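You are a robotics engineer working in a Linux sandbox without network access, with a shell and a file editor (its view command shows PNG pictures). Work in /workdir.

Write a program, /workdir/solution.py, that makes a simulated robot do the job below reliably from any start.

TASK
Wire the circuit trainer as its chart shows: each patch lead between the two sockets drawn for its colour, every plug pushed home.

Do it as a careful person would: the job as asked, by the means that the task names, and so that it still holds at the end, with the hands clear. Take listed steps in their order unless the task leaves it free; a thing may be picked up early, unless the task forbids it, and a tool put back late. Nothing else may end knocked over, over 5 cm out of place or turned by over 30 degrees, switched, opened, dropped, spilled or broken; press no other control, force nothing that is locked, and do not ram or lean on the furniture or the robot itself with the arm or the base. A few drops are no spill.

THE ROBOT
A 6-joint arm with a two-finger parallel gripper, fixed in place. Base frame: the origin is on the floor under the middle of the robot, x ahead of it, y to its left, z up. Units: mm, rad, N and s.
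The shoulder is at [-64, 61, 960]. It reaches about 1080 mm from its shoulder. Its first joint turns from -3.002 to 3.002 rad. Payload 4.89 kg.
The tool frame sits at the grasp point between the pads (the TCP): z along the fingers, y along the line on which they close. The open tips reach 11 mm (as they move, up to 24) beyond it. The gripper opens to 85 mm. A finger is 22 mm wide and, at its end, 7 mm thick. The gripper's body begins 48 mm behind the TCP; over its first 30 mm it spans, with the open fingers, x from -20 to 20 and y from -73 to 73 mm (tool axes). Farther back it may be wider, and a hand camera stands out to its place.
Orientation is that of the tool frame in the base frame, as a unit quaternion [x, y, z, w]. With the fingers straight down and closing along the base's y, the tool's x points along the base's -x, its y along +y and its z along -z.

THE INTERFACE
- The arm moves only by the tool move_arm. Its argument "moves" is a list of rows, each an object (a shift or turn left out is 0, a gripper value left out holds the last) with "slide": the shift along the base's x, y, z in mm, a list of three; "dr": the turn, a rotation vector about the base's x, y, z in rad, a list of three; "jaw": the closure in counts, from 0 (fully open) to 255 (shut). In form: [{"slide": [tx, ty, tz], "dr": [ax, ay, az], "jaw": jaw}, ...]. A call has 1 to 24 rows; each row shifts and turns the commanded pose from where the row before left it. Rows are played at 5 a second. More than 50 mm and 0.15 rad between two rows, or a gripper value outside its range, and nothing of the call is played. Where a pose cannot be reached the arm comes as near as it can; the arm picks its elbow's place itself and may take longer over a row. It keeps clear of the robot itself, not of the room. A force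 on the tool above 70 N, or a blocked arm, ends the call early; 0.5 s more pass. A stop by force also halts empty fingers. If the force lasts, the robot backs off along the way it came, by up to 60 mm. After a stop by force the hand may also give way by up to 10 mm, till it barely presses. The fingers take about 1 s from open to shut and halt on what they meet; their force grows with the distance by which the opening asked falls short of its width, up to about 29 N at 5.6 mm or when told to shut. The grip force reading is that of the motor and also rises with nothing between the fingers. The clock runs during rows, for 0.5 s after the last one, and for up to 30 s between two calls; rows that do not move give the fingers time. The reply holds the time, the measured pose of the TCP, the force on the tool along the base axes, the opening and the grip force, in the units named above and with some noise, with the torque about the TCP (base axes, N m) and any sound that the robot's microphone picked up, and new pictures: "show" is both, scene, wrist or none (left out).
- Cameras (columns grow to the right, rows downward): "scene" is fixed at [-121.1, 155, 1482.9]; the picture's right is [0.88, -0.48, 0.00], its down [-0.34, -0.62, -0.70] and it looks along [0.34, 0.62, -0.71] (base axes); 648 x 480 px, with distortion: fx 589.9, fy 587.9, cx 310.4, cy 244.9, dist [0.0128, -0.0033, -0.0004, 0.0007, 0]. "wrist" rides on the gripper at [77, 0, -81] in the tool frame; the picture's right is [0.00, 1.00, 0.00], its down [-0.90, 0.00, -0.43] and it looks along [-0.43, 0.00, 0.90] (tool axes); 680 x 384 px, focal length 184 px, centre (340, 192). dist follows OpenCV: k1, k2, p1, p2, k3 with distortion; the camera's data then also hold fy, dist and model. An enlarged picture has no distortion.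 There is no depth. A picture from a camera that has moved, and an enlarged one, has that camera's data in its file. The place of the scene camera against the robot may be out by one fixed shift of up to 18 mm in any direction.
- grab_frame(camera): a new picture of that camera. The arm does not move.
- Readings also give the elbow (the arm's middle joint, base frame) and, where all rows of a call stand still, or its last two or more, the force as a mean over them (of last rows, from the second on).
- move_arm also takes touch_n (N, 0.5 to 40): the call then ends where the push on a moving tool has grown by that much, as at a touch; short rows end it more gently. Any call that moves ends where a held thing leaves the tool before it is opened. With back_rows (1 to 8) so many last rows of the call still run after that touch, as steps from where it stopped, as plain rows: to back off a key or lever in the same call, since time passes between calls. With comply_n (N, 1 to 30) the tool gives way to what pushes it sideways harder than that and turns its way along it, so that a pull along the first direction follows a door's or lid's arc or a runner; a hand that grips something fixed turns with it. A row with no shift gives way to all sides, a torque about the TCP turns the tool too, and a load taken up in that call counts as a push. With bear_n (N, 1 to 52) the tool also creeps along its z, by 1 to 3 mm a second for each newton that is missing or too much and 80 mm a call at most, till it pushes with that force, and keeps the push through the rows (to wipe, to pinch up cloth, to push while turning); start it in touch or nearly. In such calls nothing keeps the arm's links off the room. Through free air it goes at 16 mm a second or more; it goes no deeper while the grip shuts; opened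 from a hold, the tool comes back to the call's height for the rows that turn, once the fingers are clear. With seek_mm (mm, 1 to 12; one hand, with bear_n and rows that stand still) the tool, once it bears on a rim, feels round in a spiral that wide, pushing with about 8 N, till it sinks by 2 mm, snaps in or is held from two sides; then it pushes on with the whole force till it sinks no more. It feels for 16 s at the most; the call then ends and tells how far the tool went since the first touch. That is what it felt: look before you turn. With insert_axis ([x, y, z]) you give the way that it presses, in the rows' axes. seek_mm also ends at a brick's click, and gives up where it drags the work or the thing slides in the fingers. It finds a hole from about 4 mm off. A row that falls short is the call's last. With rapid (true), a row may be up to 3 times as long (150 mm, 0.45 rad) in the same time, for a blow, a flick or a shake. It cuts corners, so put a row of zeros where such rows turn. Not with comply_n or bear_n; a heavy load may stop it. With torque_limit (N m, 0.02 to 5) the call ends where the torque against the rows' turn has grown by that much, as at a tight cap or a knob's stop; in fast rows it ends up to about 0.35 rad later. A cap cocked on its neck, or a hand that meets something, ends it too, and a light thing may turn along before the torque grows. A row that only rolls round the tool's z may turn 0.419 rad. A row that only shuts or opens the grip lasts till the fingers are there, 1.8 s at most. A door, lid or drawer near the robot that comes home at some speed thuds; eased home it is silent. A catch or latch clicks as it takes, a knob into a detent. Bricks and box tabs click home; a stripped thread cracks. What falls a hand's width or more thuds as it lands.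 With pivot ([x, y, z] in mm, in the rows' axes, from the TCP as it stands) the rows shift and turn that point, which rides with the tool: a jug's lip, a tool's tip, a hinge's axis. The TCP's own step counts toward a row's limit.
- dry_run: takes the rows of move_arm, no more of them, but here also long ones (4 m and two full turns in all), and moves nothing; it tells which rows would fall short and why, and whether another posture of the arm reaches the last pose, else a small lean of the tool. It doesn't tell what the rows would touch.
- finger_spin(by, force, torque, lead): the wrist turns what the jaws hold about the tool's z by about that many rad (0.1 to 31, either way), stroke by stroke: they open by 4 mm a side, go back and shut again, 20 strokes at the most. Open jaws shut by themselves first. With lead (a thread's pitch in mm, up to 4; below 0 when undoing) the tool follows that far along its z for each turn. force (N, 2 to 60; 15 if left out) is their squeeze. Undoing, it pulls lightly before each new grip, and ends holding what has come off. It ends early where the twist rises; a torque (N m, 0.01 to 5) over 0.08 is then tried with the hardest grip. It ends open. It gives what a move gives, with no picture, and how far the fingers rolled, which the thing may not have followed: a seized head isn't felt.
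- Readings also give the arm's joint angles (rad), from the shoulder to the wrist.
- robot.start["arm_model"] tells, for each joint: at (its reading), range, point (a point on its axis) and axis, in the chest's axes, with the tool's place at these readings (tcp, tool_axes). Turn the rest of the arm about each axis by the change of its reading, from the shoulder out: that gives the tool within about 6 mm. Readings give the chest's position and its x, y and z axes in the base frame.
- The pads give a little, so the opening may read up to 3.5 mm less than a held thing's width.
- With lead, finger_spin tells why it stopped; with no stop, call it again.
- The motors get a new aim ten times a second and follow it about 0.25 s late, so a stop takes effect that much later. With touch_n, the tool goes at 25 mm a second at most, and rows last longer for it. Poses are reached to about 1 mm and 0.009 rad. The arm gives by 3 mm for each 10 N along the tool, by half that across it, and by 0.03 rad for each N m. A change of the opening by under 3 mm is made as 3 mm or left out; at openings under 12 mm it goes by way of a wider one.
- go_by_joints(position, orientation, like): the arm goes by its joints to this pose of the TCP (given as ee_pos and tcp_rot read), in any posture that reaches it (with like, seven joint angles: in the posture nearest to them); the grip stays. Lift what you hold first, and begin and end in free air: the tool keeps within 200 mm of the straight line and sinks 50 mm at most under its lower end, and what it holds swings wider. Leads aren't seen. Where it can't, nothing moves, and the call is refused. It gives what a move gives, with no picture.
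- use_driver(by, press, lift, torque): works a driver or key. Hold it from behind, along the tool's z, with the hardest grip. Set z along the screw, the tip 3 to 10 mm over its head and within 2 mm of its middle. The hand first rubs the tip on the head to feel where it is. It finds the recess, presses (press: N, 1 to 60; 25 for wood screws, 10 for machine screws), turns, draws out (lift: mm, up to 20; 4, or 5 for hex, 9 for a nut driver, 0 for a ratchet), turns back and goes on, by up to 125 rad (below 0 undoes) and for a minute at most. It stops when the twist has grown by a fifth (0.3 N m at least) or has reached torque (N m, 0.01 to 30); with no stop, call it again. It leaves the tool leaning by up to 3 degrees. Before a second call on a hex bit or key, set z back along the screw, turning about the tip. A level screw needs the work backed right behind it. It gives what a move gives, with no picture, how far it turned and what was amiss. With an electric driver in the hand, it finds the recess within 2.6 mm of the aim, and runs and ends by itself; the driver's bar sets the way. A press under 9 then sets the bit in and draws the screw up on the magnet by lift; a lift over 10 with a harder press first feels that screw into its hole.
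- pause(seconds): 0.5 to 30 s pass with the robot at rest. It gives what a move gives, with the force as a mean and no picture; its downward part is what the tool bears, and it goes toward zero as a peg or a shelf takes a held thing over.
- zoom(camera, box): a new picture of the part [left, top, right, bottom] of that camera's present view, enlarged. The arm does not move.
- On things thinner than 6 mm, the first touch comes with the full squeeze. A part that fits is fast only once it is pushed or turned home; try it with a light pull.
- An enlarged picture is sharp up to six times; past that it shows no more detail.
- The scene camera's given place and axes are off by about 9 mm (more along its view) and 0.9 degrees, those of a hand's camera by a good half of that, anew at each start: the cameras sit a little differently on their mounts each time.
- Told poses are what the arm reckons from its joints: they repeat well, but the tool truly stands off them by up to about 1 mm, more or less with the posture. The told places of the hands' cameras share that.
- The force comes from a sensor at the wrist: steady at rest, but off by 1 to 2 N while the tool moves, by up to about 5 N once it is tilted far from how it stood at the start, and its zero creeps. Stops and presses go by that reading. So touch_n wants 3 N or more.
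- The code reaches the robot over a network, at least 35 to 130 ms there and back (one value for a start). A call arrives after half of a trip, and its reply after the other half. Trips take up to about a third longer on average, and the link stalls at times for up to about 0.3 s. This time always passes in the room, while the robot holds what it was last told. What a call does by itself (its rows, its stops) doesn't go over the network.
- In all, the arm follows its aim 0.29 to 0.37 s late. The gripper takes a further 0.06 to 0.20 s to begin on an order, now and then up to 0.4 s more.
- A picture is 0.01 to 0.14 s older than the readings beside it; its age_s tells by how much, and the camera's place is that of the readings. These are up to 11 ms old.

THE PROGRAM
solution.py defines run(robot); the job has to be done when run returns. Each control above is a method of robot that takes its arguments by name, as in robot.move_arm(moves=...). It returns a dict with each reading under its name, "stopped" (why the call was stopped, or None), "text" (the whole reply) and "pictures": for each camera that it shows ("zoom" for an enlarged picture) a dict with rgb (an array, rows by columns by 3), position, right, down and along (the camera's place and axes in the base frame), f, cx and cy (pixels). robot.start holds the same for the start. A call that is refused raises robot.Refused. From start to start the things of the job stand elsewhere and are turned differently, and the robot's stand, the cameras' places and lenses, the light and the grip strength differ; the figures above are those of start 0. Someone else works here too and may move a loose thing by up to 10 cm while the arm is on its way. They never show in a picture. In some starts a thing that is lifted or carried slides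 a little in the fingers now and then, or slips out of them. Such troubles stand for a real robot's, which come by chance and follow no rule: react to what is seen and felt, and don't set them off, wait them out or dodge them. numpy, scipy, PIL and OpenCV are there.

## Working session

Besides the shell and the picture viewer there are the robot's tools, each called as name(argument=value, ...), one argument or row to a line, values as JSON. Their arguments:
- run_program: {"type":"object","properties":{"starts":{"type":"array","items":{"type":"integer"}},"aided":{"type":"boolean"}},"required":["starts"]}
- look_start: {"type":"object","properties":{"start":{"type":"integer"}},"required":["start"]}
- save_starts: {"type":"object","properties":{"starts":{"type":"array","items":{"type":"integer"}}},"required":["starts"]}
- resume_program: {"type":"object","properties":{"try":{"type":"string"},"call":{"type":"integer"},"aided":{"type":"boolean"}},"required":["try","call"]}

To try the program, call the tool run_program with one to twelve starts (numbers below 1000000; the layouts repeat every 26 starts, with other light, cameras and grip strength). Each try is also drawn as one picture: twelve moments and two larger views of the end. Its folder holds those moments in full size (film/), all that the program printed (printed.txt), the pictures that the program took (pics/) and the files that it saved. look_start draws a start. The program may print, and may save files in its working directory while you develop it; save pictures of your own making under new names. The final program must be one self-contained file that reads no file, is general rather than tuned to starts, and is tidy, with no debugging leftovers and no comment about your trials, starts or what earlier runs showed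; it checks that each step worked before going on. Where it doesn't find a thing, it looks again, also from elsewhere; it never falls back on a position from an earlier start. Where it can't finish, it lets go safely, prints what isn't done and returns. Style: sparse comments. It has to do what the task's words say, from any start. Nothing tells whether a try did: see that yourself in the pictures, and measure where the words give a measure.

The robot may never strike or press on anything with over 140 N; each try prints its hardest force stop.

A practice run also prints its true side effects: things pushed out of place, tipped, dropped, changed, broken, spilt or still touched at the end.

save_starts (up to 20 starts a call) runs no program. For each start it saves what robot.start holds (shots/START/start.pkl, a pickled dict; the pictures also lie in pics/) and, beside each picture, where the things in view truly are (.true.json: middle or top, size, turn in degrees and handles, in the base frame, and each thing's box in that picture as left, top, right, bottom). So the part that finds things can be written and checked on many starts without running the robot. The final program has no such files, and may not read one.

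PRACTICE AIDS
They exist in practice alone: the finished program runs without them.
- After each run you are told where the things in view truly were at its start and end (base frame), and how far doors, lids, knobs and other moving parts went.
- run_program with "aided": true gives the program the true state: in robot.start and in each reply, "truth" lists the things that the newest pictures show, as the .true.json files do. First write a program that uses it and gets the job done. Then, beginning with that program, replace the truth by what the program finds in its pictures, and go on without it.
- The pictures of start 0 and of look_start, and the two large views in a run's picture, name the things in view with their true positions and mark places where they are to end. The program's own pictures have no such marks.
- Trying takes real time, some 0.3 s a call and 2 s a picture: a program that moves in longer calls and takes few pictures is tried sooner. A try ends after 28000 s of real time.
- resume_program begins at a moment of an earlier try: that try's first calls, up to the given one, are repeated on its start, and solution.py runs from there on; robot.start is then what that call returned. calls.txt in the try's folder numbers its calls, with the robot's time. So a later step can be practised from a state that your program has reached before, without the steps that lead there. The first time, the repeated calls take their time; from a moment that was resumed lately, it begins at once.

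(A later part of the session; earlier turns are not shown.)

View /workdir/view/sc0.png

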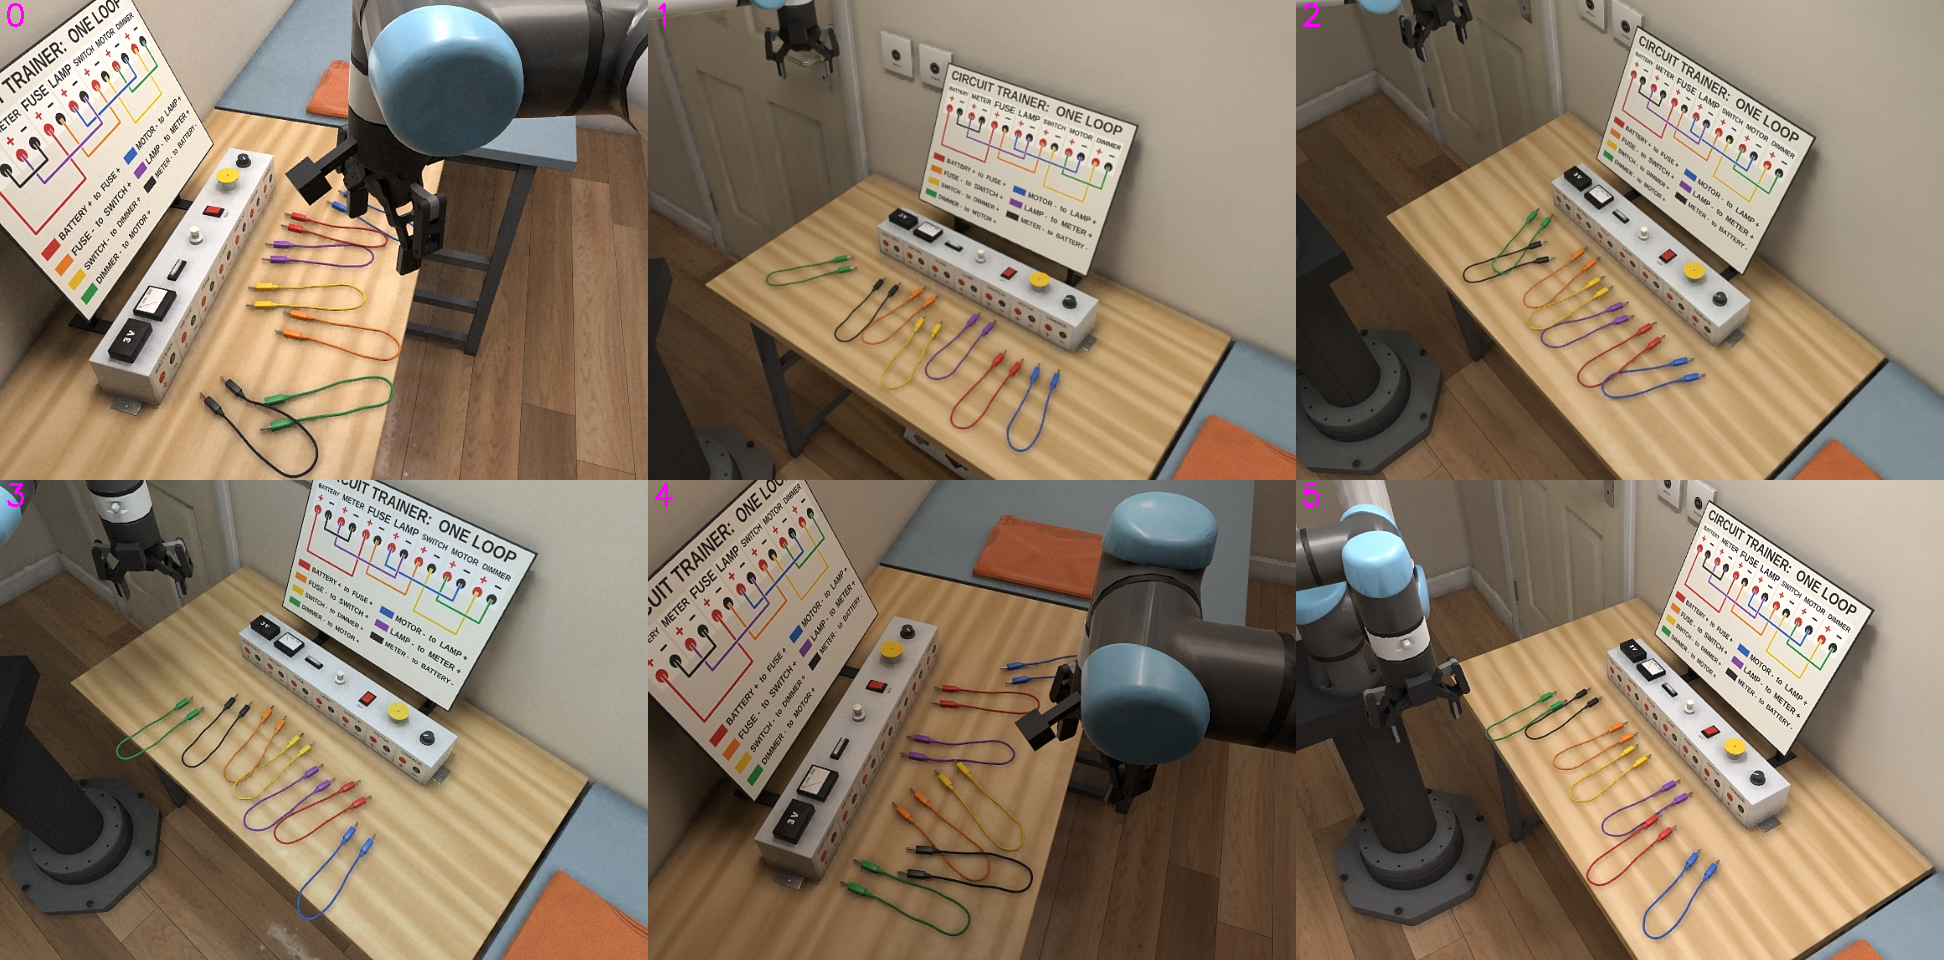

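View /workdir/view/sc6.png

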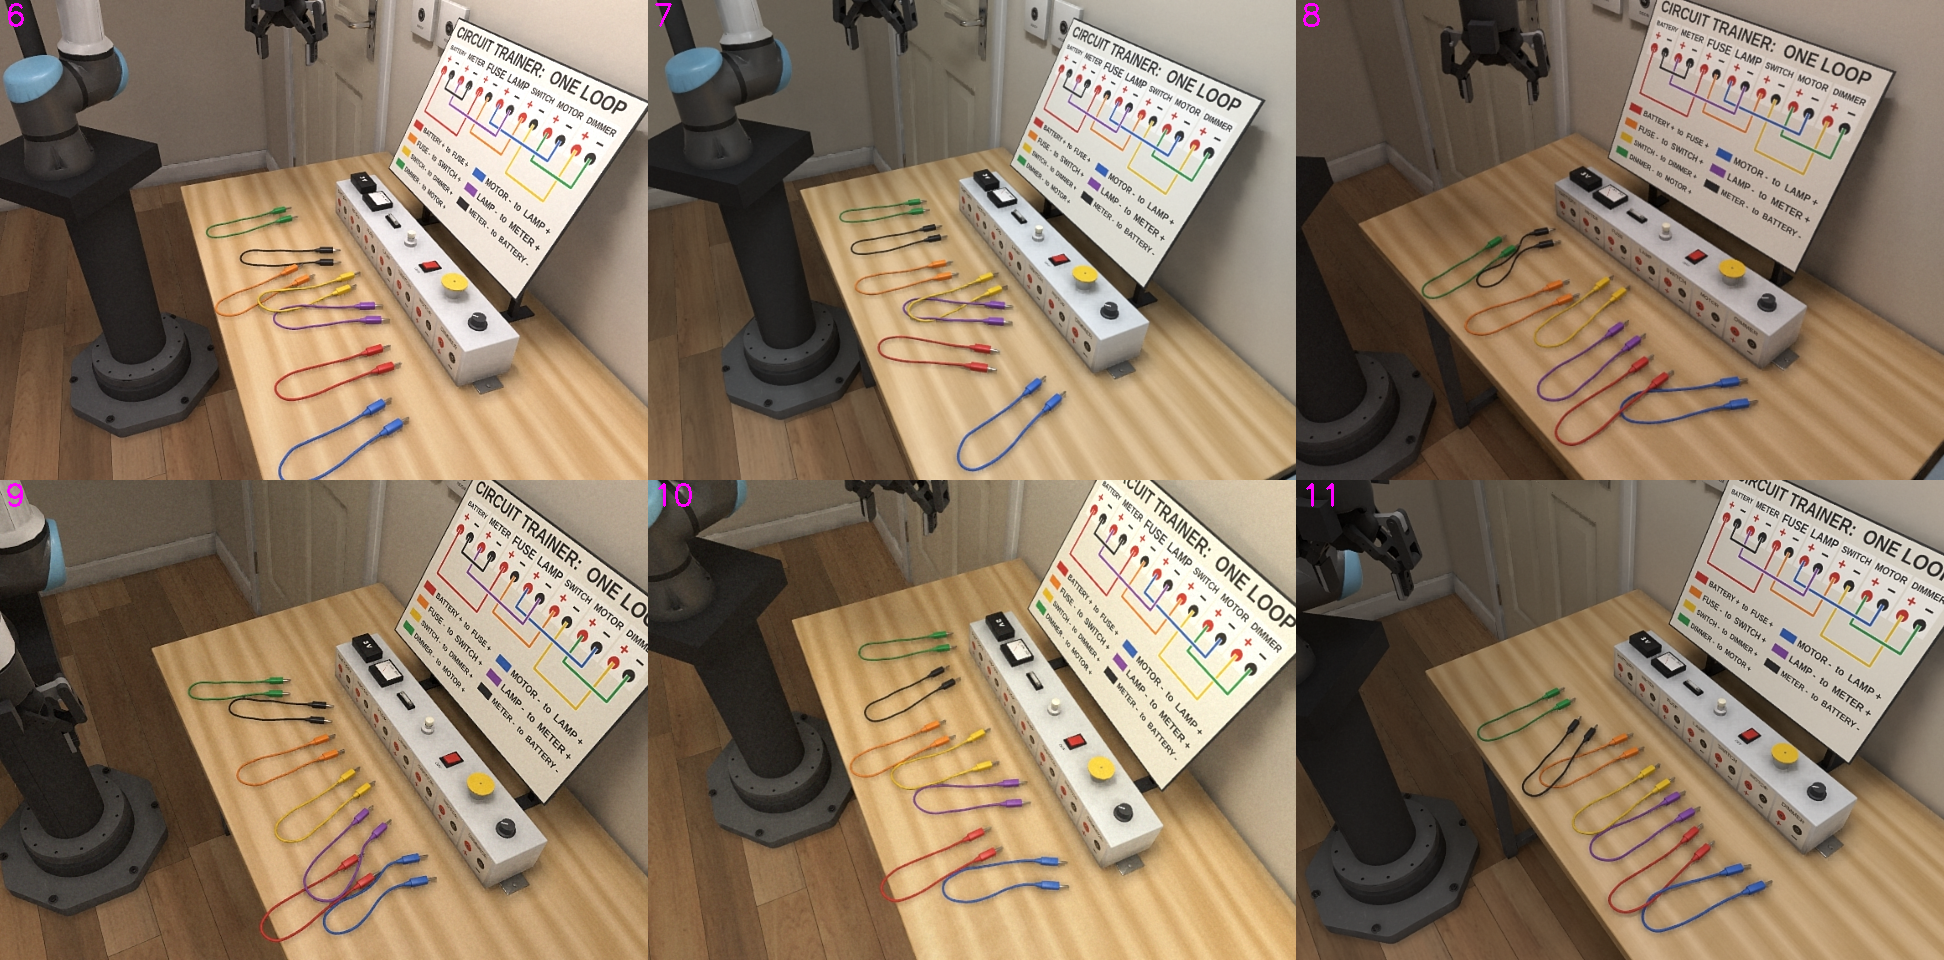

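View /workdir/view/sc12.png

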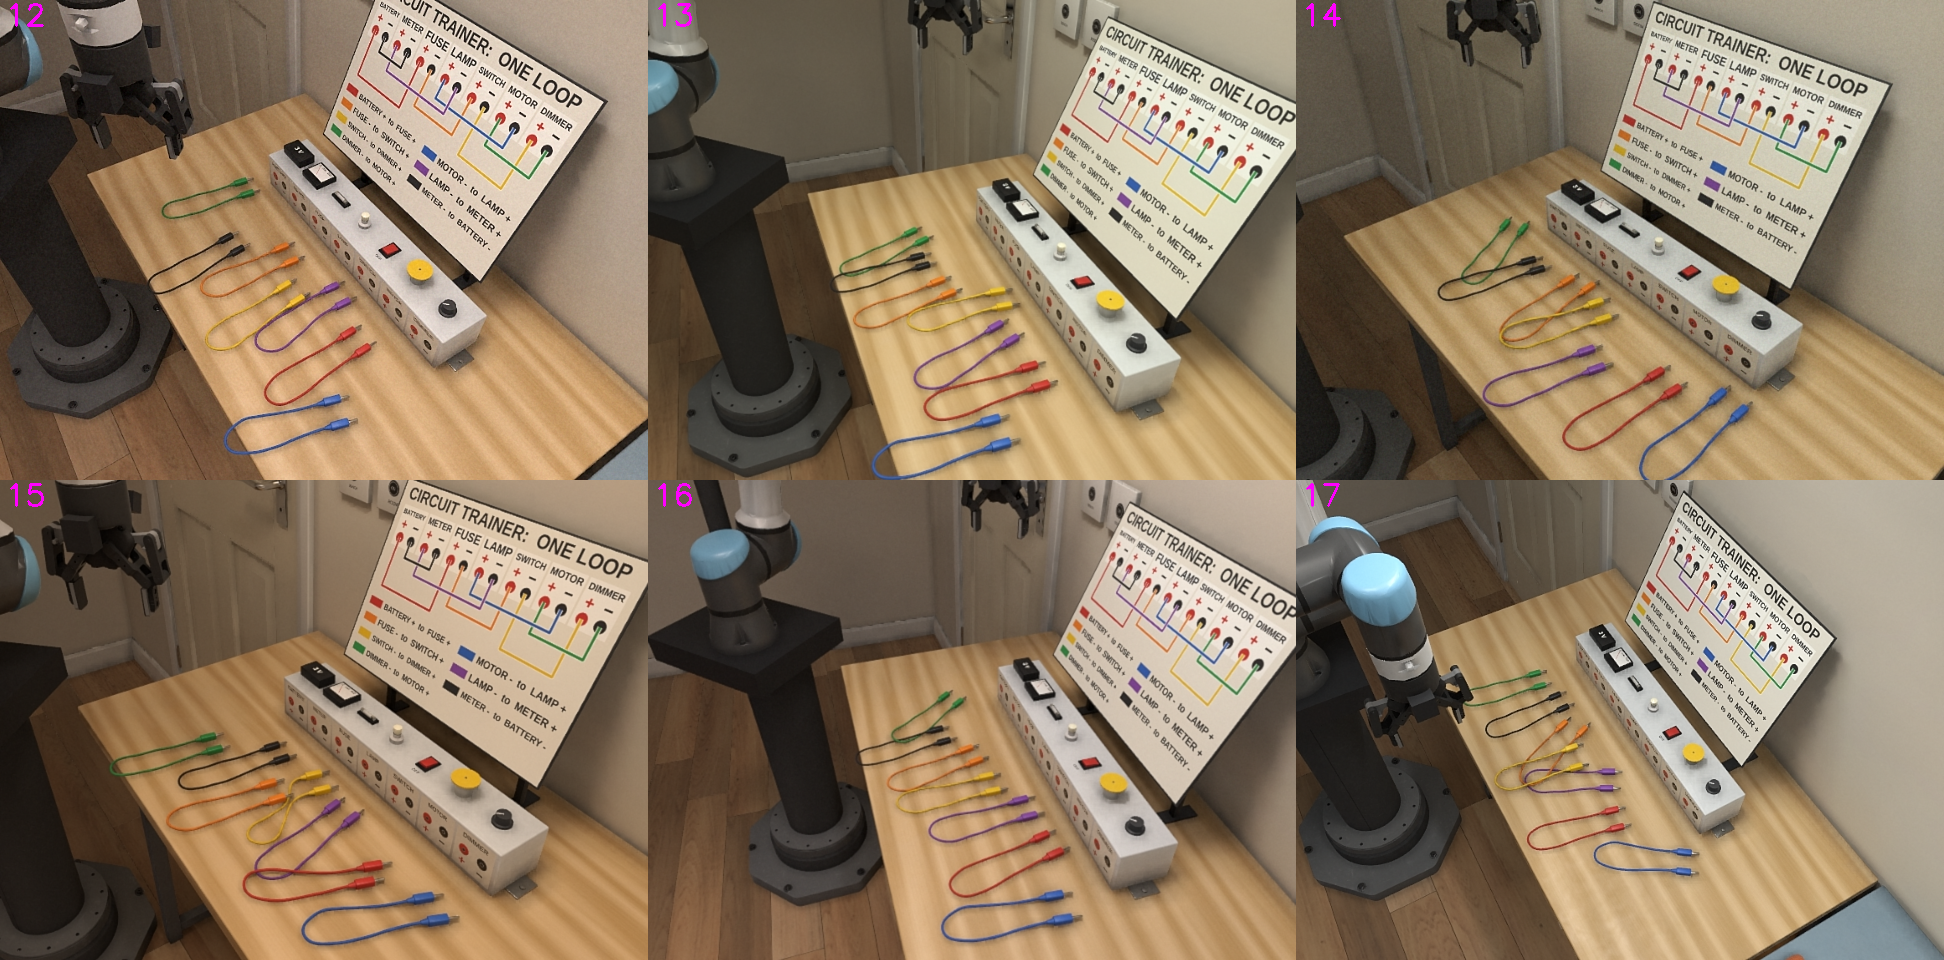

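View /workdir/view/sc18.png

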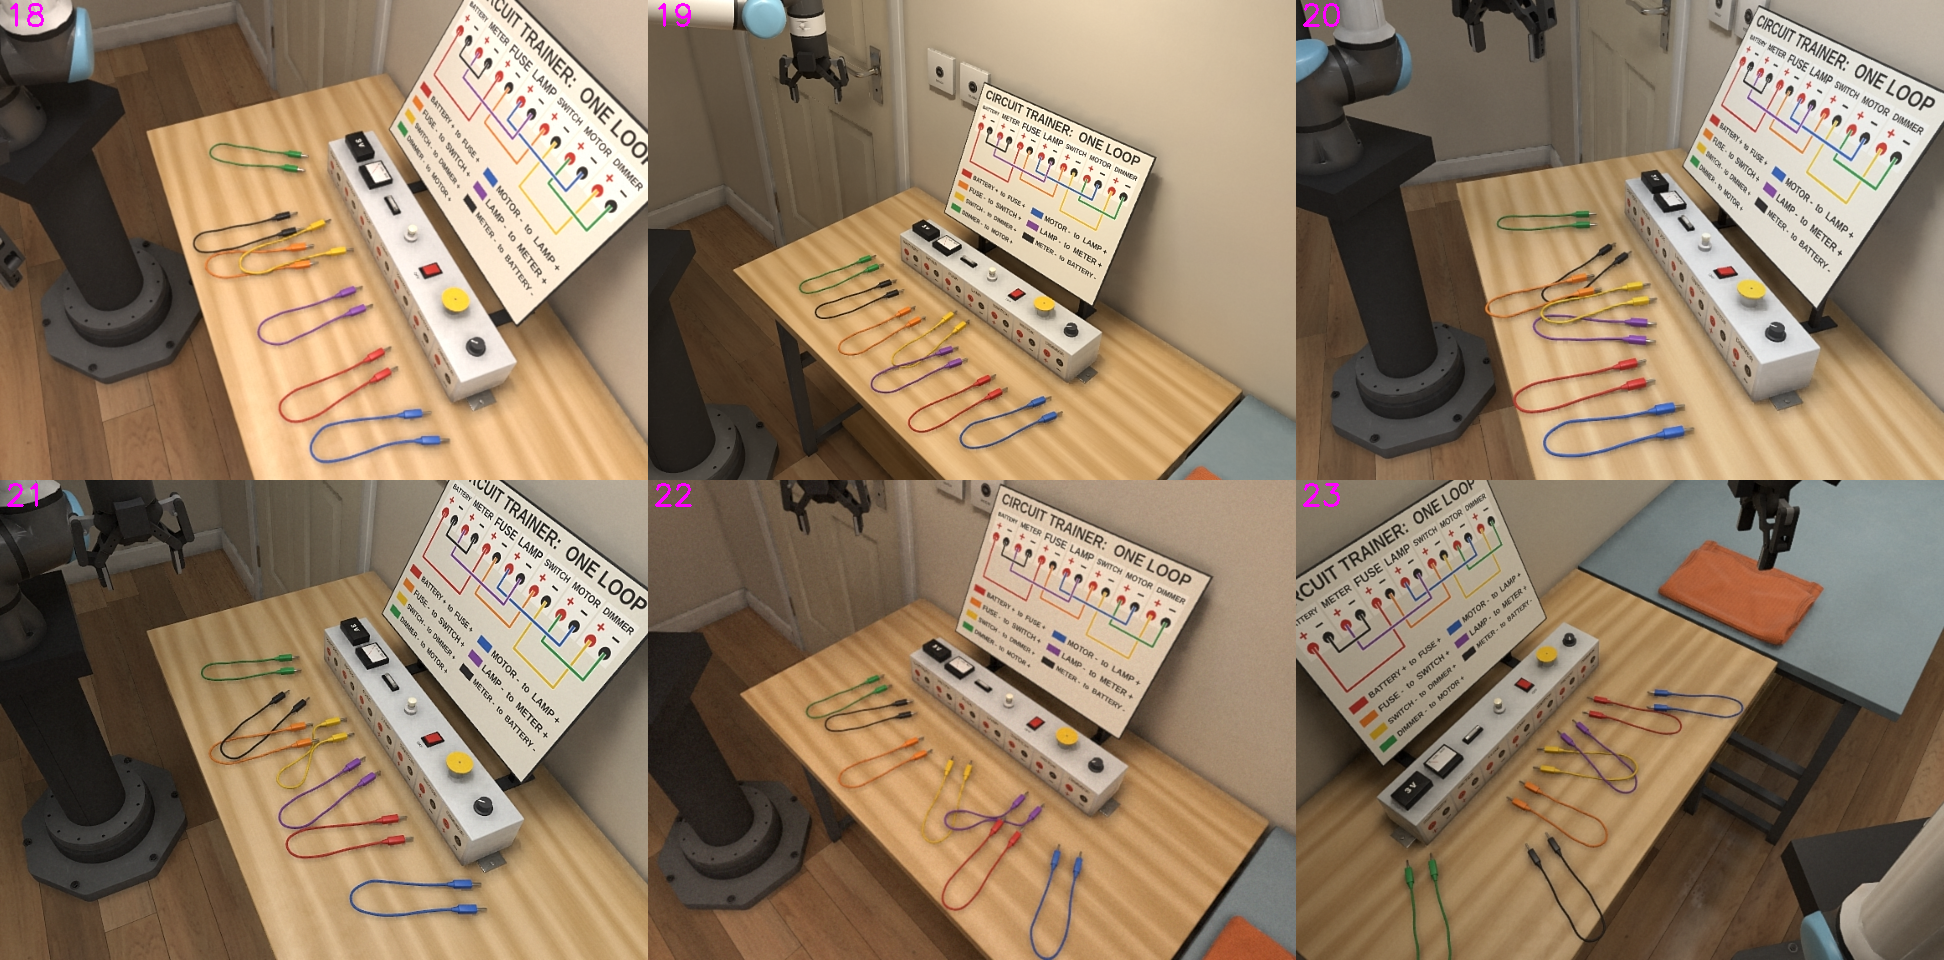

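```bash
cd /workdir; python3 -c "
import json,collections
c=collections.Counter()
for i in range(26):
    for cam in ['scene','wrist']:
        d=json.load(open(f'shots/{i}/pics/000_{cam}.true.json'))
        for t in d['things']: c[t['name']]+=1
print(c)
d=json.load(open(f'shots/6/pics/000_scene.true.json'))
for t in d['things']: print(t)
print(d.keys())
"
python3 -c "
import cv2
a=cv2.imread('/workdir/shots/24/pics/000_scene.png');b=cv2.imread('/workdir/shots/25/pics/000_scene.png')
import numpy as np
cv2.imwrite('/workdir/view/a.png',np.hstack([a,b]))"
```

```text
Counter({'red patch plug': 104, 'orange patch plug': 104, 'yellow patch plug': 104, 'green patch plug': 104, 'blue patch plug': 104, 'red patch lead': 52, 'orange patch lead': 52, 'yellow patch lead': 52, 'green patch lead': 52, 'blue patch lead': 52, 'purple patch lead': 52})
{'name': 'red patch lead', 'centre': [319.0, 782.0, 742.0], 'corners': [[354.0, 728.0, 742.0], [376.0, 749.0, 742.0], [276.0, 849.0, 745.0], [250.0, 822.0, 745.0]], 'top_z': 745.0, 'box': [274, 353, 372, 401]}
{'name': 'red patch plug', 'centre': [230.0, 841.0, 745.0], 'size': [11.0, 11.0, 41.0], 'yaw': 46.0, 'tilt': 90, 'foot_top_z': [740.0, 751.0], 'box': [361, 344, 391, 357]}
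{'name': 'red patch plug', 'centre': [257.0, 868.0, 745.0], 'size': [11.0, 11.0, 41.0], 'yaw': 46.0, 'tilt': 90, 'foot_top_z': [740.0, 751.0], 'box': [371, 362, 402, 374]}
{'name': 'orange patch lead', 'centre': [209.0, 594.0, 742.0], 'corners': [[254.0, 551.0, 742.0], [268.0, 580.0, 742.0], [151.0, 647.0, 745.0], [133.0, 614.0, 745.0]], 'top_z': 745.0, 'box': [215, 273, 292, 317]}
{'name': 'orange patch plug', 'centre': [109.0, 627.0, 745.0], 'size': [11.0, 11.0, 41.0], 'yaw': 62.0, 'tilt': 90, 'foot_top_z': [740.0, 751.0], 'box': [280, 263, 304, 276]}
{'name': 'orange patch plug', 'centre': [127.0, 661.0, 745.0], 'size': [11.0, 11.0, 41.0], 'yaw': 60.0, 'tilt': 90, 'foot_top_z': [740.0, 751.0], 'box': [291, 274, 315, 286]}
{'name': 'yellow patch lead', 'centre': [178.0, 666.0, 745.0], 'corners': [[230.0, 638.0, 748.0], [143.0, 723.0, 745.0], [105.0, 714.0, 745.0], [206.0, 612.0, 749.0]], 'top_z': 749.0, 'box': [257, 279, 336, 312]}
{'name': 'yellow patch plug', 'centre': [83.0, 732.0, 745.0], 'size': [11.0, 11.0, 41.0], 'yaw': 50.0, 'tilt': 90, 'foot_top_z': [740.0, 751.0], 'box': [335, 272, 361, 282]}
{'name': 'yellow patch plug', 'centre': [120.0, 740.0, 745.0], 'size': [11.0, 11.0, 41.0], 'yaw': 54.0, 'tilt': 90, 'foot_top_z': [740.0, 751.0], 'box': [331, 284, 357, 296]}
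{'name': 'green patch lead', 'centre': [31.0, 457.0, 742.0], 'corners': [[66.0, 402.0, 742.0], [89.0, 422.0, 742.0], [-14.0, 522.0, 745.0], [-39.0, 493.0, 745.0]], 'top_z': 745.0, 'box': [206, 212, 276, 238]}
{'name': 'green patch plug', 'centre': [-60.0, 511.0, 745.0], 'size': [11.0, 11.0, 41.0], 'yaw': 49.0, 'tilt': 90, 'foot_top_z': [740.0, 751.0], 'box': [270, 207, 292, 214]}
{'name': 'green patch plug', 'centre': [-35.0, 540.0, 745.0], 'size': [11.0, 11.0, 41.0], 'yaw': 49.0, 'tilt': 90, 'foot_top_z': [740.0, 751.0], 'box': [276, 215, 298, 223]}
{'name': 'blue patch lead', 'centre': [426.0, 841.0, 742.0], 'corners': [[468.0, 796.0, 742.0], [485.0, 819.0, 742.0], [371.0, 897.0, 745.0], [351.0, 865.0, 745.0]], 'top_z': 745.0, 'box': [278, 412, 381, 486]}
{'name': 'blue patch plug', 'centre': [328.0, 880.0, 745.0], 'size': [11.0, 11.0, 41.0], 'yaw': 58.0, 'tilt': 90, 'foot_top_z': [740.0, 751.0], 'box': [362, 397, 392, 416]}
{'name': 'blue patch plug', 'centre': [348.0, 912.0, 745.0], 'size': [11.0, 11.0, 41.0], 'yaw': 58.0, 'tilt': 90, 'foot_top_z': [740.0, 751.0], 'box': [379, 417, 409, 436]}
{'name': 'purple patch lead', 'centre': [207.0, 715.0, 743.0], 'corners': [[249.0, 671.0, 742.0], [183.0, 793.0, 745.0], [156.0, 771.0, 745.0], [225.0, 655.0, 743.0]], 'top_z': 745.0, 'box': [273, 304, 360, 330]}
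dict_keys(['time_s', 'things'])
```

```bash
cd /workdir; cat > util.py <<'EOF'
import numpy as np, cv2, json, pickle
from scipy.spatial.transform import Rotation as Rot
def load(path):
    c=json.load(open(path.replace('.png','.json')))
    for k in ('position','right','down','along'): c[k]=np.array(c[k],float)
    c['rgb']=cv2.imread(path)[...,::-1].copy()
    return c
def ray(c,u,v):
    K=np.array([[c['f'],0,c['cx']],[0,c.get('fy',c['f']),c['cy']],[0,0,1]])
    d=np.array(c.get('dist',[0]*5),float)
    x,y=cv2.undistortPoints(np.array([[[u,v]]],float),K,d)[0,0]
    return x*c['right']+y*c['down']+c['along']
def onz(c,u,v,z):
    r=ray(c,u,v); return c['position']+r*(z-c['position'][2])/r[2]
EOF
python3 -c "
from util import *
c=load('shots/0/pics/000_scene.png')
for p in [(156,407),(97,390)]: print(onz(c,*p,740))
for z in (790,800,810):
  print(z,[onz(c,*p,z).round() for p in [(151,378),(89,362),(274,156),(229,147)]])
c=load('shots/6/pics/000_scene.png')
print(onz(c,461,387,740),onz(c,514,365,740))
for z in (790,800,810):
  print(z,[onz(c,*p,z).round() for p in [(462,355),(520,337),(336,180)]])
"
```

```text
[-111.23873128  625.44428765  740.        ]
[-176.62307108  691.42226633  740.        ]
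790 [array([-104.,  639.,  790.]), array([-172.,  704.,  790.]), array([ 260., 1009.,  790.]), array([ 194., 1078.,  790.])]
800 [array([-105.,  632.,  800.]), array([-171.,  697.,  800.]), array([254., 997., 800.]), array([ 190., 1065.,  800.])]
810 [array([-105.,  625.,  810.]), array([-170.,  689.,  810.]), array([249., 985., 810.]), array([ 185., 1052.,  810.])]
[248.40268651 986.77169386 740.        ] [ 172.16745448 1048.55129736  740.        ]
790 [array([234., 976., 790.]), array([ 162., 1044.,  790.]), array([-132.,  616.,  790.])]
800 [array([244., 977., 800.]), array([ 173., 1044.,  800.]), array([-116.,  622.,  800.])]
810 [array([253., 977., 810.]), array([ 183., 1043.,  810.]), array([-101.,  629.,  810.])]
```

```bash
cd /workdir; cat > solution.py <<'EOF'
import numpy as np, time, pickle
from scipy.spatial.transform import Rotation as Rot

def frame(n, tilt):
    x=np.array([n[0],n[1],0.]); z=np.array([0,0,-1.]); y=np.cross(z,x)
    R=np.column_stack([x,y,z])
    return R@Rot.from_rotvec([0,-tilt,0]).as_matrix()

def run(robot):
    st={'r':robot.start}
    def go(p,R,jaw=None,show=None):
        r=st['r']; p0=np.array(r['ee_pos']); R0=Rot.from_quat(r['tcp_rot'])
        d=np.array(p)-p0; w=(Rot.from_matrix(R)*R0.inv()).as_rotvec()
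        n=int(max(1,np.ceil(np.linalg.norm(d)/40),np.ceil(np.linalg.norm(w)/0.13)))
        row={'slide':(d/n).tolist(),'dr':(w/n).tolist()}
        if jaw is not None: row['jaw']=jaw
        rows=[row]*n
        while rows:
            t=time.time()
            kw={'show':show} if show and len(rows)<=24 else {}
            r=robot.move_arm(moves=rows[:24],**kw); rows=rows[24:]
            print(round(time.time()-t,1),np.round(p,1),r['text'])
        st['r']=r
        return r
    n=np.array([0.707,-0.707,0]); t=np.array([0.707,0.707,0])
    c=np.array([71,807,740.])
    up=np.array([0,0,1.])
    r=robot.zoom(camera='scene',box=[0,0,240,330]); print(r['text'], r.keys())
    go(c+n*200+up*300,frame(n,0),show='both')
    go(c+n*130+up*180,frame(n,0),show='both')
    go(c+n*100+up*110,frame(n,0.3),show='both')
    r=robot.zoom(camera='wrist',box=[170,0,510,192]); print(r['text'],{k:v for k,v in r['pictures']['zoom'].items() if k!='rgb'})
    go(c+n*60+up*60,frame(n,0.3),jaw=220,show='both')
    r=robot.zoom(camera='wrist',box=[255,120,425,216]); print(r['text'],{k:v for k,v in r['pictures']['zoom'].items() if k!='rgb'})
    go(c+n*60+up*60-t*170,frame(n,0.3),jaw=220,show='both')
    go(c+n*60+up*60+t*170,frame(n,0.3),jaw=220,show='both')
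    go(c+n*110+up*60,frame(n,0.0),jaw=150,show='both')
    r=robot.zoom(camera='wrist',box=[170,60,510,252]); print(r['text'],{k:v for k,v in r['pictures']['zoom'].items() if k!='rgb'})
    go(c+n*130+up*200,frame(n,0.8),jaw=0,show='both')
    print(robot.pause(seconds=1)['text'])
EOF
```

```text
(no output)
```

run_program(
  starts=[0],
)

```text
start 0: the program ran to its end; ended at 19 s after 13 calls; force stops 0; side effects: none; picture: runs/004_start0/film.png
truly, at the start (base frame, mm): red patch lead middle [300.0, 781.0, 744.0]; red patch plug middle [218.0, 845.0, 745.0], turned 42.0 degrees; red patch plug middle [237.0, 869.0, 745.0], turned 40.0 degrees; orange patch lead middle [193.0, 578.0, 742.0]; orange patch plug middle [105.0, 638.0, 745.0], turned 45.0 degrees; orange patch plug middle [132.0, 665.0, 745.0], turned 45.0 degrees; yellow patch lead middle [190.0, 676.0, 742.0]; yellow patch plug middle [90.0, 709.0, 745.0], turned 62.0 degrees; yellow patch plug middle [108.0, 743.0, 745.0], turned 62.0 degrees; green patch lead middle [127.0, 503.0, 742.0]; green patch plug middle [21.0, 509.0, 745.0], turned 76.0 degrees; green patch plug middle [30.0, 546.0, 745.0], turned 76.0 degrees; blue patch lead middle [379.0, 772.0, 742.0]; blue patch plug middle [319.0, 859.0, 745.0], turned 24.0 degrees; blue patch plug middle [353.0, 874.0, 745.0], turned 24.0 degrees; purple patch lead middle [254.0, 749.0, 742.0]
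truly, at the end (base frame, mm): red patch lead middle [300.0, 781.0, 744.0]; red patch plug middle [218.0, 845.0, 745.0], turned 42.0 degrees; red patch plug middle [237.0, 869.0, 745.0], turned 40.0 degrees; orange patch lead middle [193.0, 578.0, 742.0]; orange patch plug middle [105.0, 638.0, 745.0], turned 45.0 degrees; orange patch plug middle [132.0, 665.0, 745.0], turned 45.0 degrees; yellow patch lead middle [190.0, 676.0, 742.0]; yellow patch plug middle [90.0, 709.0, 745.0], turned 62.0 degrees; yellow patch plug middle [108.0, 743.0, 745.0], turned 62.0 degrees; green patch lead middle [127.0, 503.0, 742.0]; green patch plug middle [21.0, 509.0, 745.0], turned 76.0 degrees; green patch plug middle [30.0, 546.0, 745.0], turned 76.0 degrees; blue patch lead middle [379.0, 772.0, 742.0]; blue patch plug middle [319.0, 859.0, 745.0], turned 24.0 degrees; blue patch plug middle [353.0, 874.0, 745.0], turned 24.0 degrees; purple patch lead middle [254.0, 749.0, 742.0]
: 737.3, 'cx': 340.0, 'cy': 288.0, 'age_s': 0.044}
1.5 [ -6.8 644.4 800. ] time_s: 10.5
ee_pos: [-6.5, 645.0, 800.4]
tcp_rot: [0.913, -0.378, -0.139, -0.059]
force: [1.7, 1.7, 0.9]
torque: [-0.26, 0.19, 0.1]
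width: 11.6
grasp_force: 0.1
joint angles: [1.37, 0.574, 0.0, 1.878, 2.627, 1.321, -0.965]
elbow: [98.9, 228.1, 1317.0]
joints allow a turn about the tool's z of: [4.014, -2.094]
chest position: [-0.1, -0.2, 960.0]
chest axes: [[1.0, 0.0001, 0.0], [-0.0001, 1.0, 0.0001], [0.0, -0.0001, 1.0]]
2.0 [233.6 884.8 800. ] time_s: 13.0
ee_pos: [233.9, 883.9, 799.7]
tcp_rot: [0.914, -0.378, -0.139, -0.052]
force: [1.1, 0.3, 0.7]
torque: [-0.07, 0.09, 0.04]
width: 11.6
grasp_force: 0.1
joint angles: [1.152, 1.122, 0.0, 0.768, 1.991, 1.288, -1.192]
elbow: [210.0, 353.1, 1144.2]
joints allow a turn about the tool's z of: [4.189, -1.745]
chest position: [-0.1, -0.1, 960.0]
chest axes: [[1.0, -0.0001, 0.0], [0.0001, 1.0, 0.0], [0.0, 0.0, 1.0]]
1.8 [148.8 729.2 800. ] time_s: 14.8
ee_pos: [149.0, 729.4, 800.9]
tcp_rot: [0.924, -0.382, 0.0, -0.005]
force: [0.1, 0.5, -0.4]
torque: [-0.09, 0.01, 0.01]
width: 35.6
grasp_force: 0.0
joint angles: [1.265, 0.773, 0.0, 1.401, 2.185, 1.573, -1.091]
elbow: [141.9, 284.9, 1264.2]
joints allow a turn about the tool's z of: [4.014, -1.92]
chest position: [-0.2, -0.1, 960.0]
chest axes: [[1.0, 0.0001, 0.0], [-0.0001, 1.0, 0.0], [0.0, 0.0, 1.0]]
2.00 times; it has an f, cx and cy of its own {'position': array([203. , 673.6, 882.5]), 'right': array([-0.7058, -0.7084, -0.0101]), 'down': array([-0.6418,  0.6333,  0.4324]), 'along': array([-0.2999,  0.3118, -0.9016]), 'f': 368.6, 'cx': 340.0, 'cy': 264.0, 'age_s': 0.026}
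1.9 [162.9 715.1 940. ] time_s: 17.1
ee_pos: [163.4, 715.6, 940.0]
tcp_rot: [0.852, -0.351, -0.359, -0.146]
force: [4.1, 2.3, 1.3]
torque: [-0.36, 0.27, 0.45]
width: 85.1
grasp_force: 0.1
joint angles: [0.995, 0.525, 0.0, 1.7, 2.426, 0.796, -1.283]
elbow: [170.1, 182.1, 1327.9]
joints allow a turn about the tool's z of: [4.189, -1.745]
chest position: [-0.1, -0.1, 960.0]
chest axes: [[1.0, -0.0001, 0.0], [0.0001, 1.0, 0.0], [0.0, 0.0, 1.0]]
time_s: 18.7
ee_pos: [163.3, 715.7, 939.9]
tcp_rot: [0.852, -0.351, -0.359, -0.146]
force: [4.1, 2.4, 1.6]
mean force: [4.17, 2.35, 1.48]
torque: [-0.39, 0.24, 0.46]
width: 85.1
grasp_force: 0.0
joint angles: [0.995, 0.525, 0.0, 1.7, 2.424, 0.796, -1.283]
elbow: [170.1, 182.1, 1327.9]
chest position: [-0.1, -0.1, 960.0]
chest axes: [[1.0, 0.0, 0.0], [0.0, 1.0, 0.0], [0.0, 0.0, 1.0]]
```

```bash
cd /workdir; ls runs/004_start0 runs/004_start0/*; cat runs/004_start0/calls.txt; head -70 runs/004_start0/printed.txt; cd runs/004_start0/pics; python3 -c "
import cv2,glob,numpy as np
fs=sorted(glob.glob('*wrist.png'))+sorted(glob.glob('*zoom*.png'))
print(fs)
ims=[cv2.imread(f) for f in fs]
print([i.shape for i in ims])
"
```

```text
runs/004_start0/calls.txt
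runs/004_start0/film.png
runs/004_start0/printed.txt
runs/004_start0/solution.py

runs/004_start0:
calls.txt
film
film.png
pics
printed.txt
solution.py

runs/004_start0/film:
00_0s.png
01_5s.png
02_6s.png
03_6s.png
04_7s.png
05_9s.png
06_10s.png
07_13s.png
08_15s.png
09_15s.png
10_17s.png
11_19s.png

runs/004_start0/pics:
000_scene.json
000_scene.png
000_wrist.json
000_wrist.png
001_zoom.json
001_zoom.png
002_scene.json
002_scene.png
002_wrist.json
002_wrist.png
003_scene.json
003_scene.png
003_wrist.json
003_wrist.png
004_scene.json
004_scene.png
004_wrist.json
004_wrist.png
005_zoom.json
005_zoom.png
006_scene.json
006_scene.png
006_wrist.json
006_wrist.png
007_zoom.json
007_zoom.png
008_scene.json
008_scene.png
008_wrist.json
008_wrist.png
009_scene.json
009_scene.png
009_wrist.json
009_wrist.png
010_scene.json
010_scene.png
010_wrist.json
010_wrist.png
011_zoom.json
011_zoom.png
012_scene.json
012_scene.png
012_wrist.json
012_wrist.png
1 0.1 s zoom
2 4.6 s move_arm
3 6.1 s move_arm
4 7.4 s move_arm
5 7.5 s zoom
6 8.6 s move_arm
7 8.7 s zoom
8 10.5 s move_arm
9 13.0 s move_arm
10 14.8 s move_arm
11 14.8 s zoom
12 17.1 s move_arm
13 18.7 s pause
1.46 times; it has an f, cx and cy of its own dict_keys(['stopped', 'text', '1.46 times; it has an f, cx and cy of its own', 'pictures'])
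2.6 [ 212.4  665.6 1040. ] time_s: 4.6
ee_pos: [213.0, 666.7, 1039.4]
tcp_rot: [0.924, -0.383, -0.001, -0.001]
force: [0.0, -0.6, 0.1]
torque: [0.08, -0.01, 0.01]
width: 85.1
grasp_force: 0.0
joint angles: [1.148, 0.445, 0.0, 1.285, 1.733, 1.571, -1.208]
elbow: [129.0, 170.0, 1344.1]
joints allow a turn about the tool's z of: [4.189, -1.745]
chest position: [-0.1, -0.1, 960.0]
chest axes: [[1.0, 0.0, 0.0], [0.0, 1.0, 0.0], [0.0, 0.0, 1.0]]
1.4 [162.9 715.1 920. ] time_s: 6.1
ee_pos: [163.5, 715.1, 919.6]
tcp_rot: [0.924, -0.383, 0.001, 0.002]
force: [-0.2, 0.3, 0.2]
torque: [-0.04, -0.03, 0.02]
width: 85.1
grasp_force: 0.2
joint angles: [1.241, 0.618, 0.0, 1.328, 1.943, 1.573, -1.115]
elbow: [133.0, 235.0, 1306.0]
joints allow a turn about the tool's z of: [4.189, -1.92]
chest position: [-0.1, -0.0, 960.0]
chest axes: [[1.0, 0.0001, 0.0], [-0.0001, 1.0, -0.0001], [0.0, 0.0001, 1.0]]
1.5 [141.7 736.3 850. ] time_s: 7.4
ee_pos: [141.6, 736.3, 850.6]
tcp_rot: [0.914, -0.378, -0.136, -0.058]
force: [1.1, 0.9, 0.2]
torque: [-0.13, 0.11, 0.08]
width: 85.1
grasp_force: 0.0
joint angles: [1.189, 0.67, 0.0, 1.508, 2.3, 1.3, -1.152]
elbow: [152.1, 247.0, 1293.0]
joints allow a turn about the tool's z of: [4.189, -1.92]
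chest position: [-0.1, -0.1, 960.0]
chest axes: [[1.0, 0.0, 0.0], [0.0, 1.0, 0.0], [0.0, 0.0, 1.0]]
2.00 times; it has an f, cx and cy of its own {'position': array([210.2, 666.9, 906.3]), 'right': array([-0.7066, -0.7076, -0.0048]), 'down': array([-0.5236,  0.5183,  0.6763]), 'along': array([-0.476 ,  0.4803, -0.7366]), 'f': 368.6, 'cx': 340.0, 'cy': 384.0, 'age_s': 0.037}
1.4 [113.4 764.6 800. ] time_s: 8.6
ee_pos: [112.7, 764.1, 799.3]
tcp_rot: [0.913, -0.378, -0.139, -0.057]
force: [1.5, 0.8, 0.5]
torque: [-0.14, 0.16, 0.08]
width: 11.9
grasp_force: 0.1
joint angles: [1.239, 0.789, 0.0, 1.449, 2.372, 1.3, -1.098]
elbow: [151.0, 287.0, 1259.8]
joints allow a turn about the tool's z of: [4.014, -1.92]
chest position: [-0.1, -0.1, 960.0]
chest axes: [[1.0, 0.0, 0.0], [0.0, 1.0, 0.0], [0.0, 0.0, 1.0]]
4.00 times; it has an f, cx and cy of its own {'position': array([182. , 694.6, 854.8]), 'right': array([-7.070e-01, -7.072e-01, -1.000e-04]), 'down': array([-0.5192,  0.5189,  0.6791]), 'along': array([-0.4802,  0.4801, -0.734 ]), 'f': 737.3, 'cx': 340.0, 'cy': 288.0, 'age_s': 0.044}
1.5 [ -6.8 644.4 800. ] time_s: 10.5
ee_pos: [-6.5, 645.0, 800.4]
tcp_rot: [0.913, -0.378, -0.139, -0.059]
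force: [1.7, 1.7, 0.9]
torque: [-0.26, 0.19, 0.1]
width: 11.6
grasp_force: 0.1
joint angles: [1.37, 0.574, 0.0, 1.878, 2.627, 1.321, -0.965]
elbow: [98.9, 228.1, 1317.0]
joints allow a turn about the tool's z of: [4.014, -2.094]
chest position: [-0.1, -0.2, 960.0]
chest axes: [[1.0, 0.0001, 0.0], [-0.0001, 1.0, 0.0001], [0.0, -0.0001, 1.0]]
2.0 [233.6 884.8 800. ] time_s: 13.0
ee_pos: [233.9, 883.9, 799.7]
tcp_rot: [0.914, -0.378, -0.139, -0.052]
force: [1.1, 0.3, 0.7]
torque: [-0.07, 0.09, 0.04]
width: 11.6
grasp_force: 0.1
['000_wrist.png', '002_wrist.png', '003_wrist.png', '004_wrist.png', '006_wrist.png', '008_wrist.png', '009_wrist.png', '010_wrist.png', '012_wrist.png', '001_zoom.png', '005_zoom.png', '007_zoom.png', '011_zoom.png']
[(384, 680, 3), (384, 680, 3), (384, 680, 3), (384, 680, 3), (384, 680, 3), (384, 680, 3), (384, 680, 3), (384, 680, 3), (384, 680, 3), (481, 648, 3), (384, 680, 3), (384, 680, 3), (384, 680, 3)]
```

```bash
cd /workdir; cat > mont.py <<'EOF'
import sys,cv2,numpy as np,os
out=sys.argv[1]; cols=int(sys.argv[2]); fs=sys.argv[3:]
ims=[cv2.imread(f) for f in fs]
h=max(i.shape[0] for i in ims); w=max(i.shape[1] for i in ims)
g=[]
for f,i in zip(fs,ims):
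    a=np.zeros((h,w,3),np.uint8); a[:i.shape[0],:i.shape[1]]=i
    cv2.putText(a,os.path.basename(f)[:-4],(4,16),0,0.55,(255,0,255),2); g.append(a)
while len(g)%cols: g.append(np.zeros((h,w,3),np.uint8))
cv2.imwrite(out,np.vstack([np.hstack(g[k:k+cols]) for k in range(0,len(g),cols)]))
EOF
cd runs/004_start0/pics; python3 /workdir/mont.py /workdir/view/a.png 3 002_wrist.png 003_wrist.png 004_wrist.png 005_zoom.png 006_wrist.png 007_zoom.png 008_wrist.png 009_wrist.png 010_wrist.png 011_zoom.png 012_wrist.png 006_scene.png
```

```text
(no output)
```

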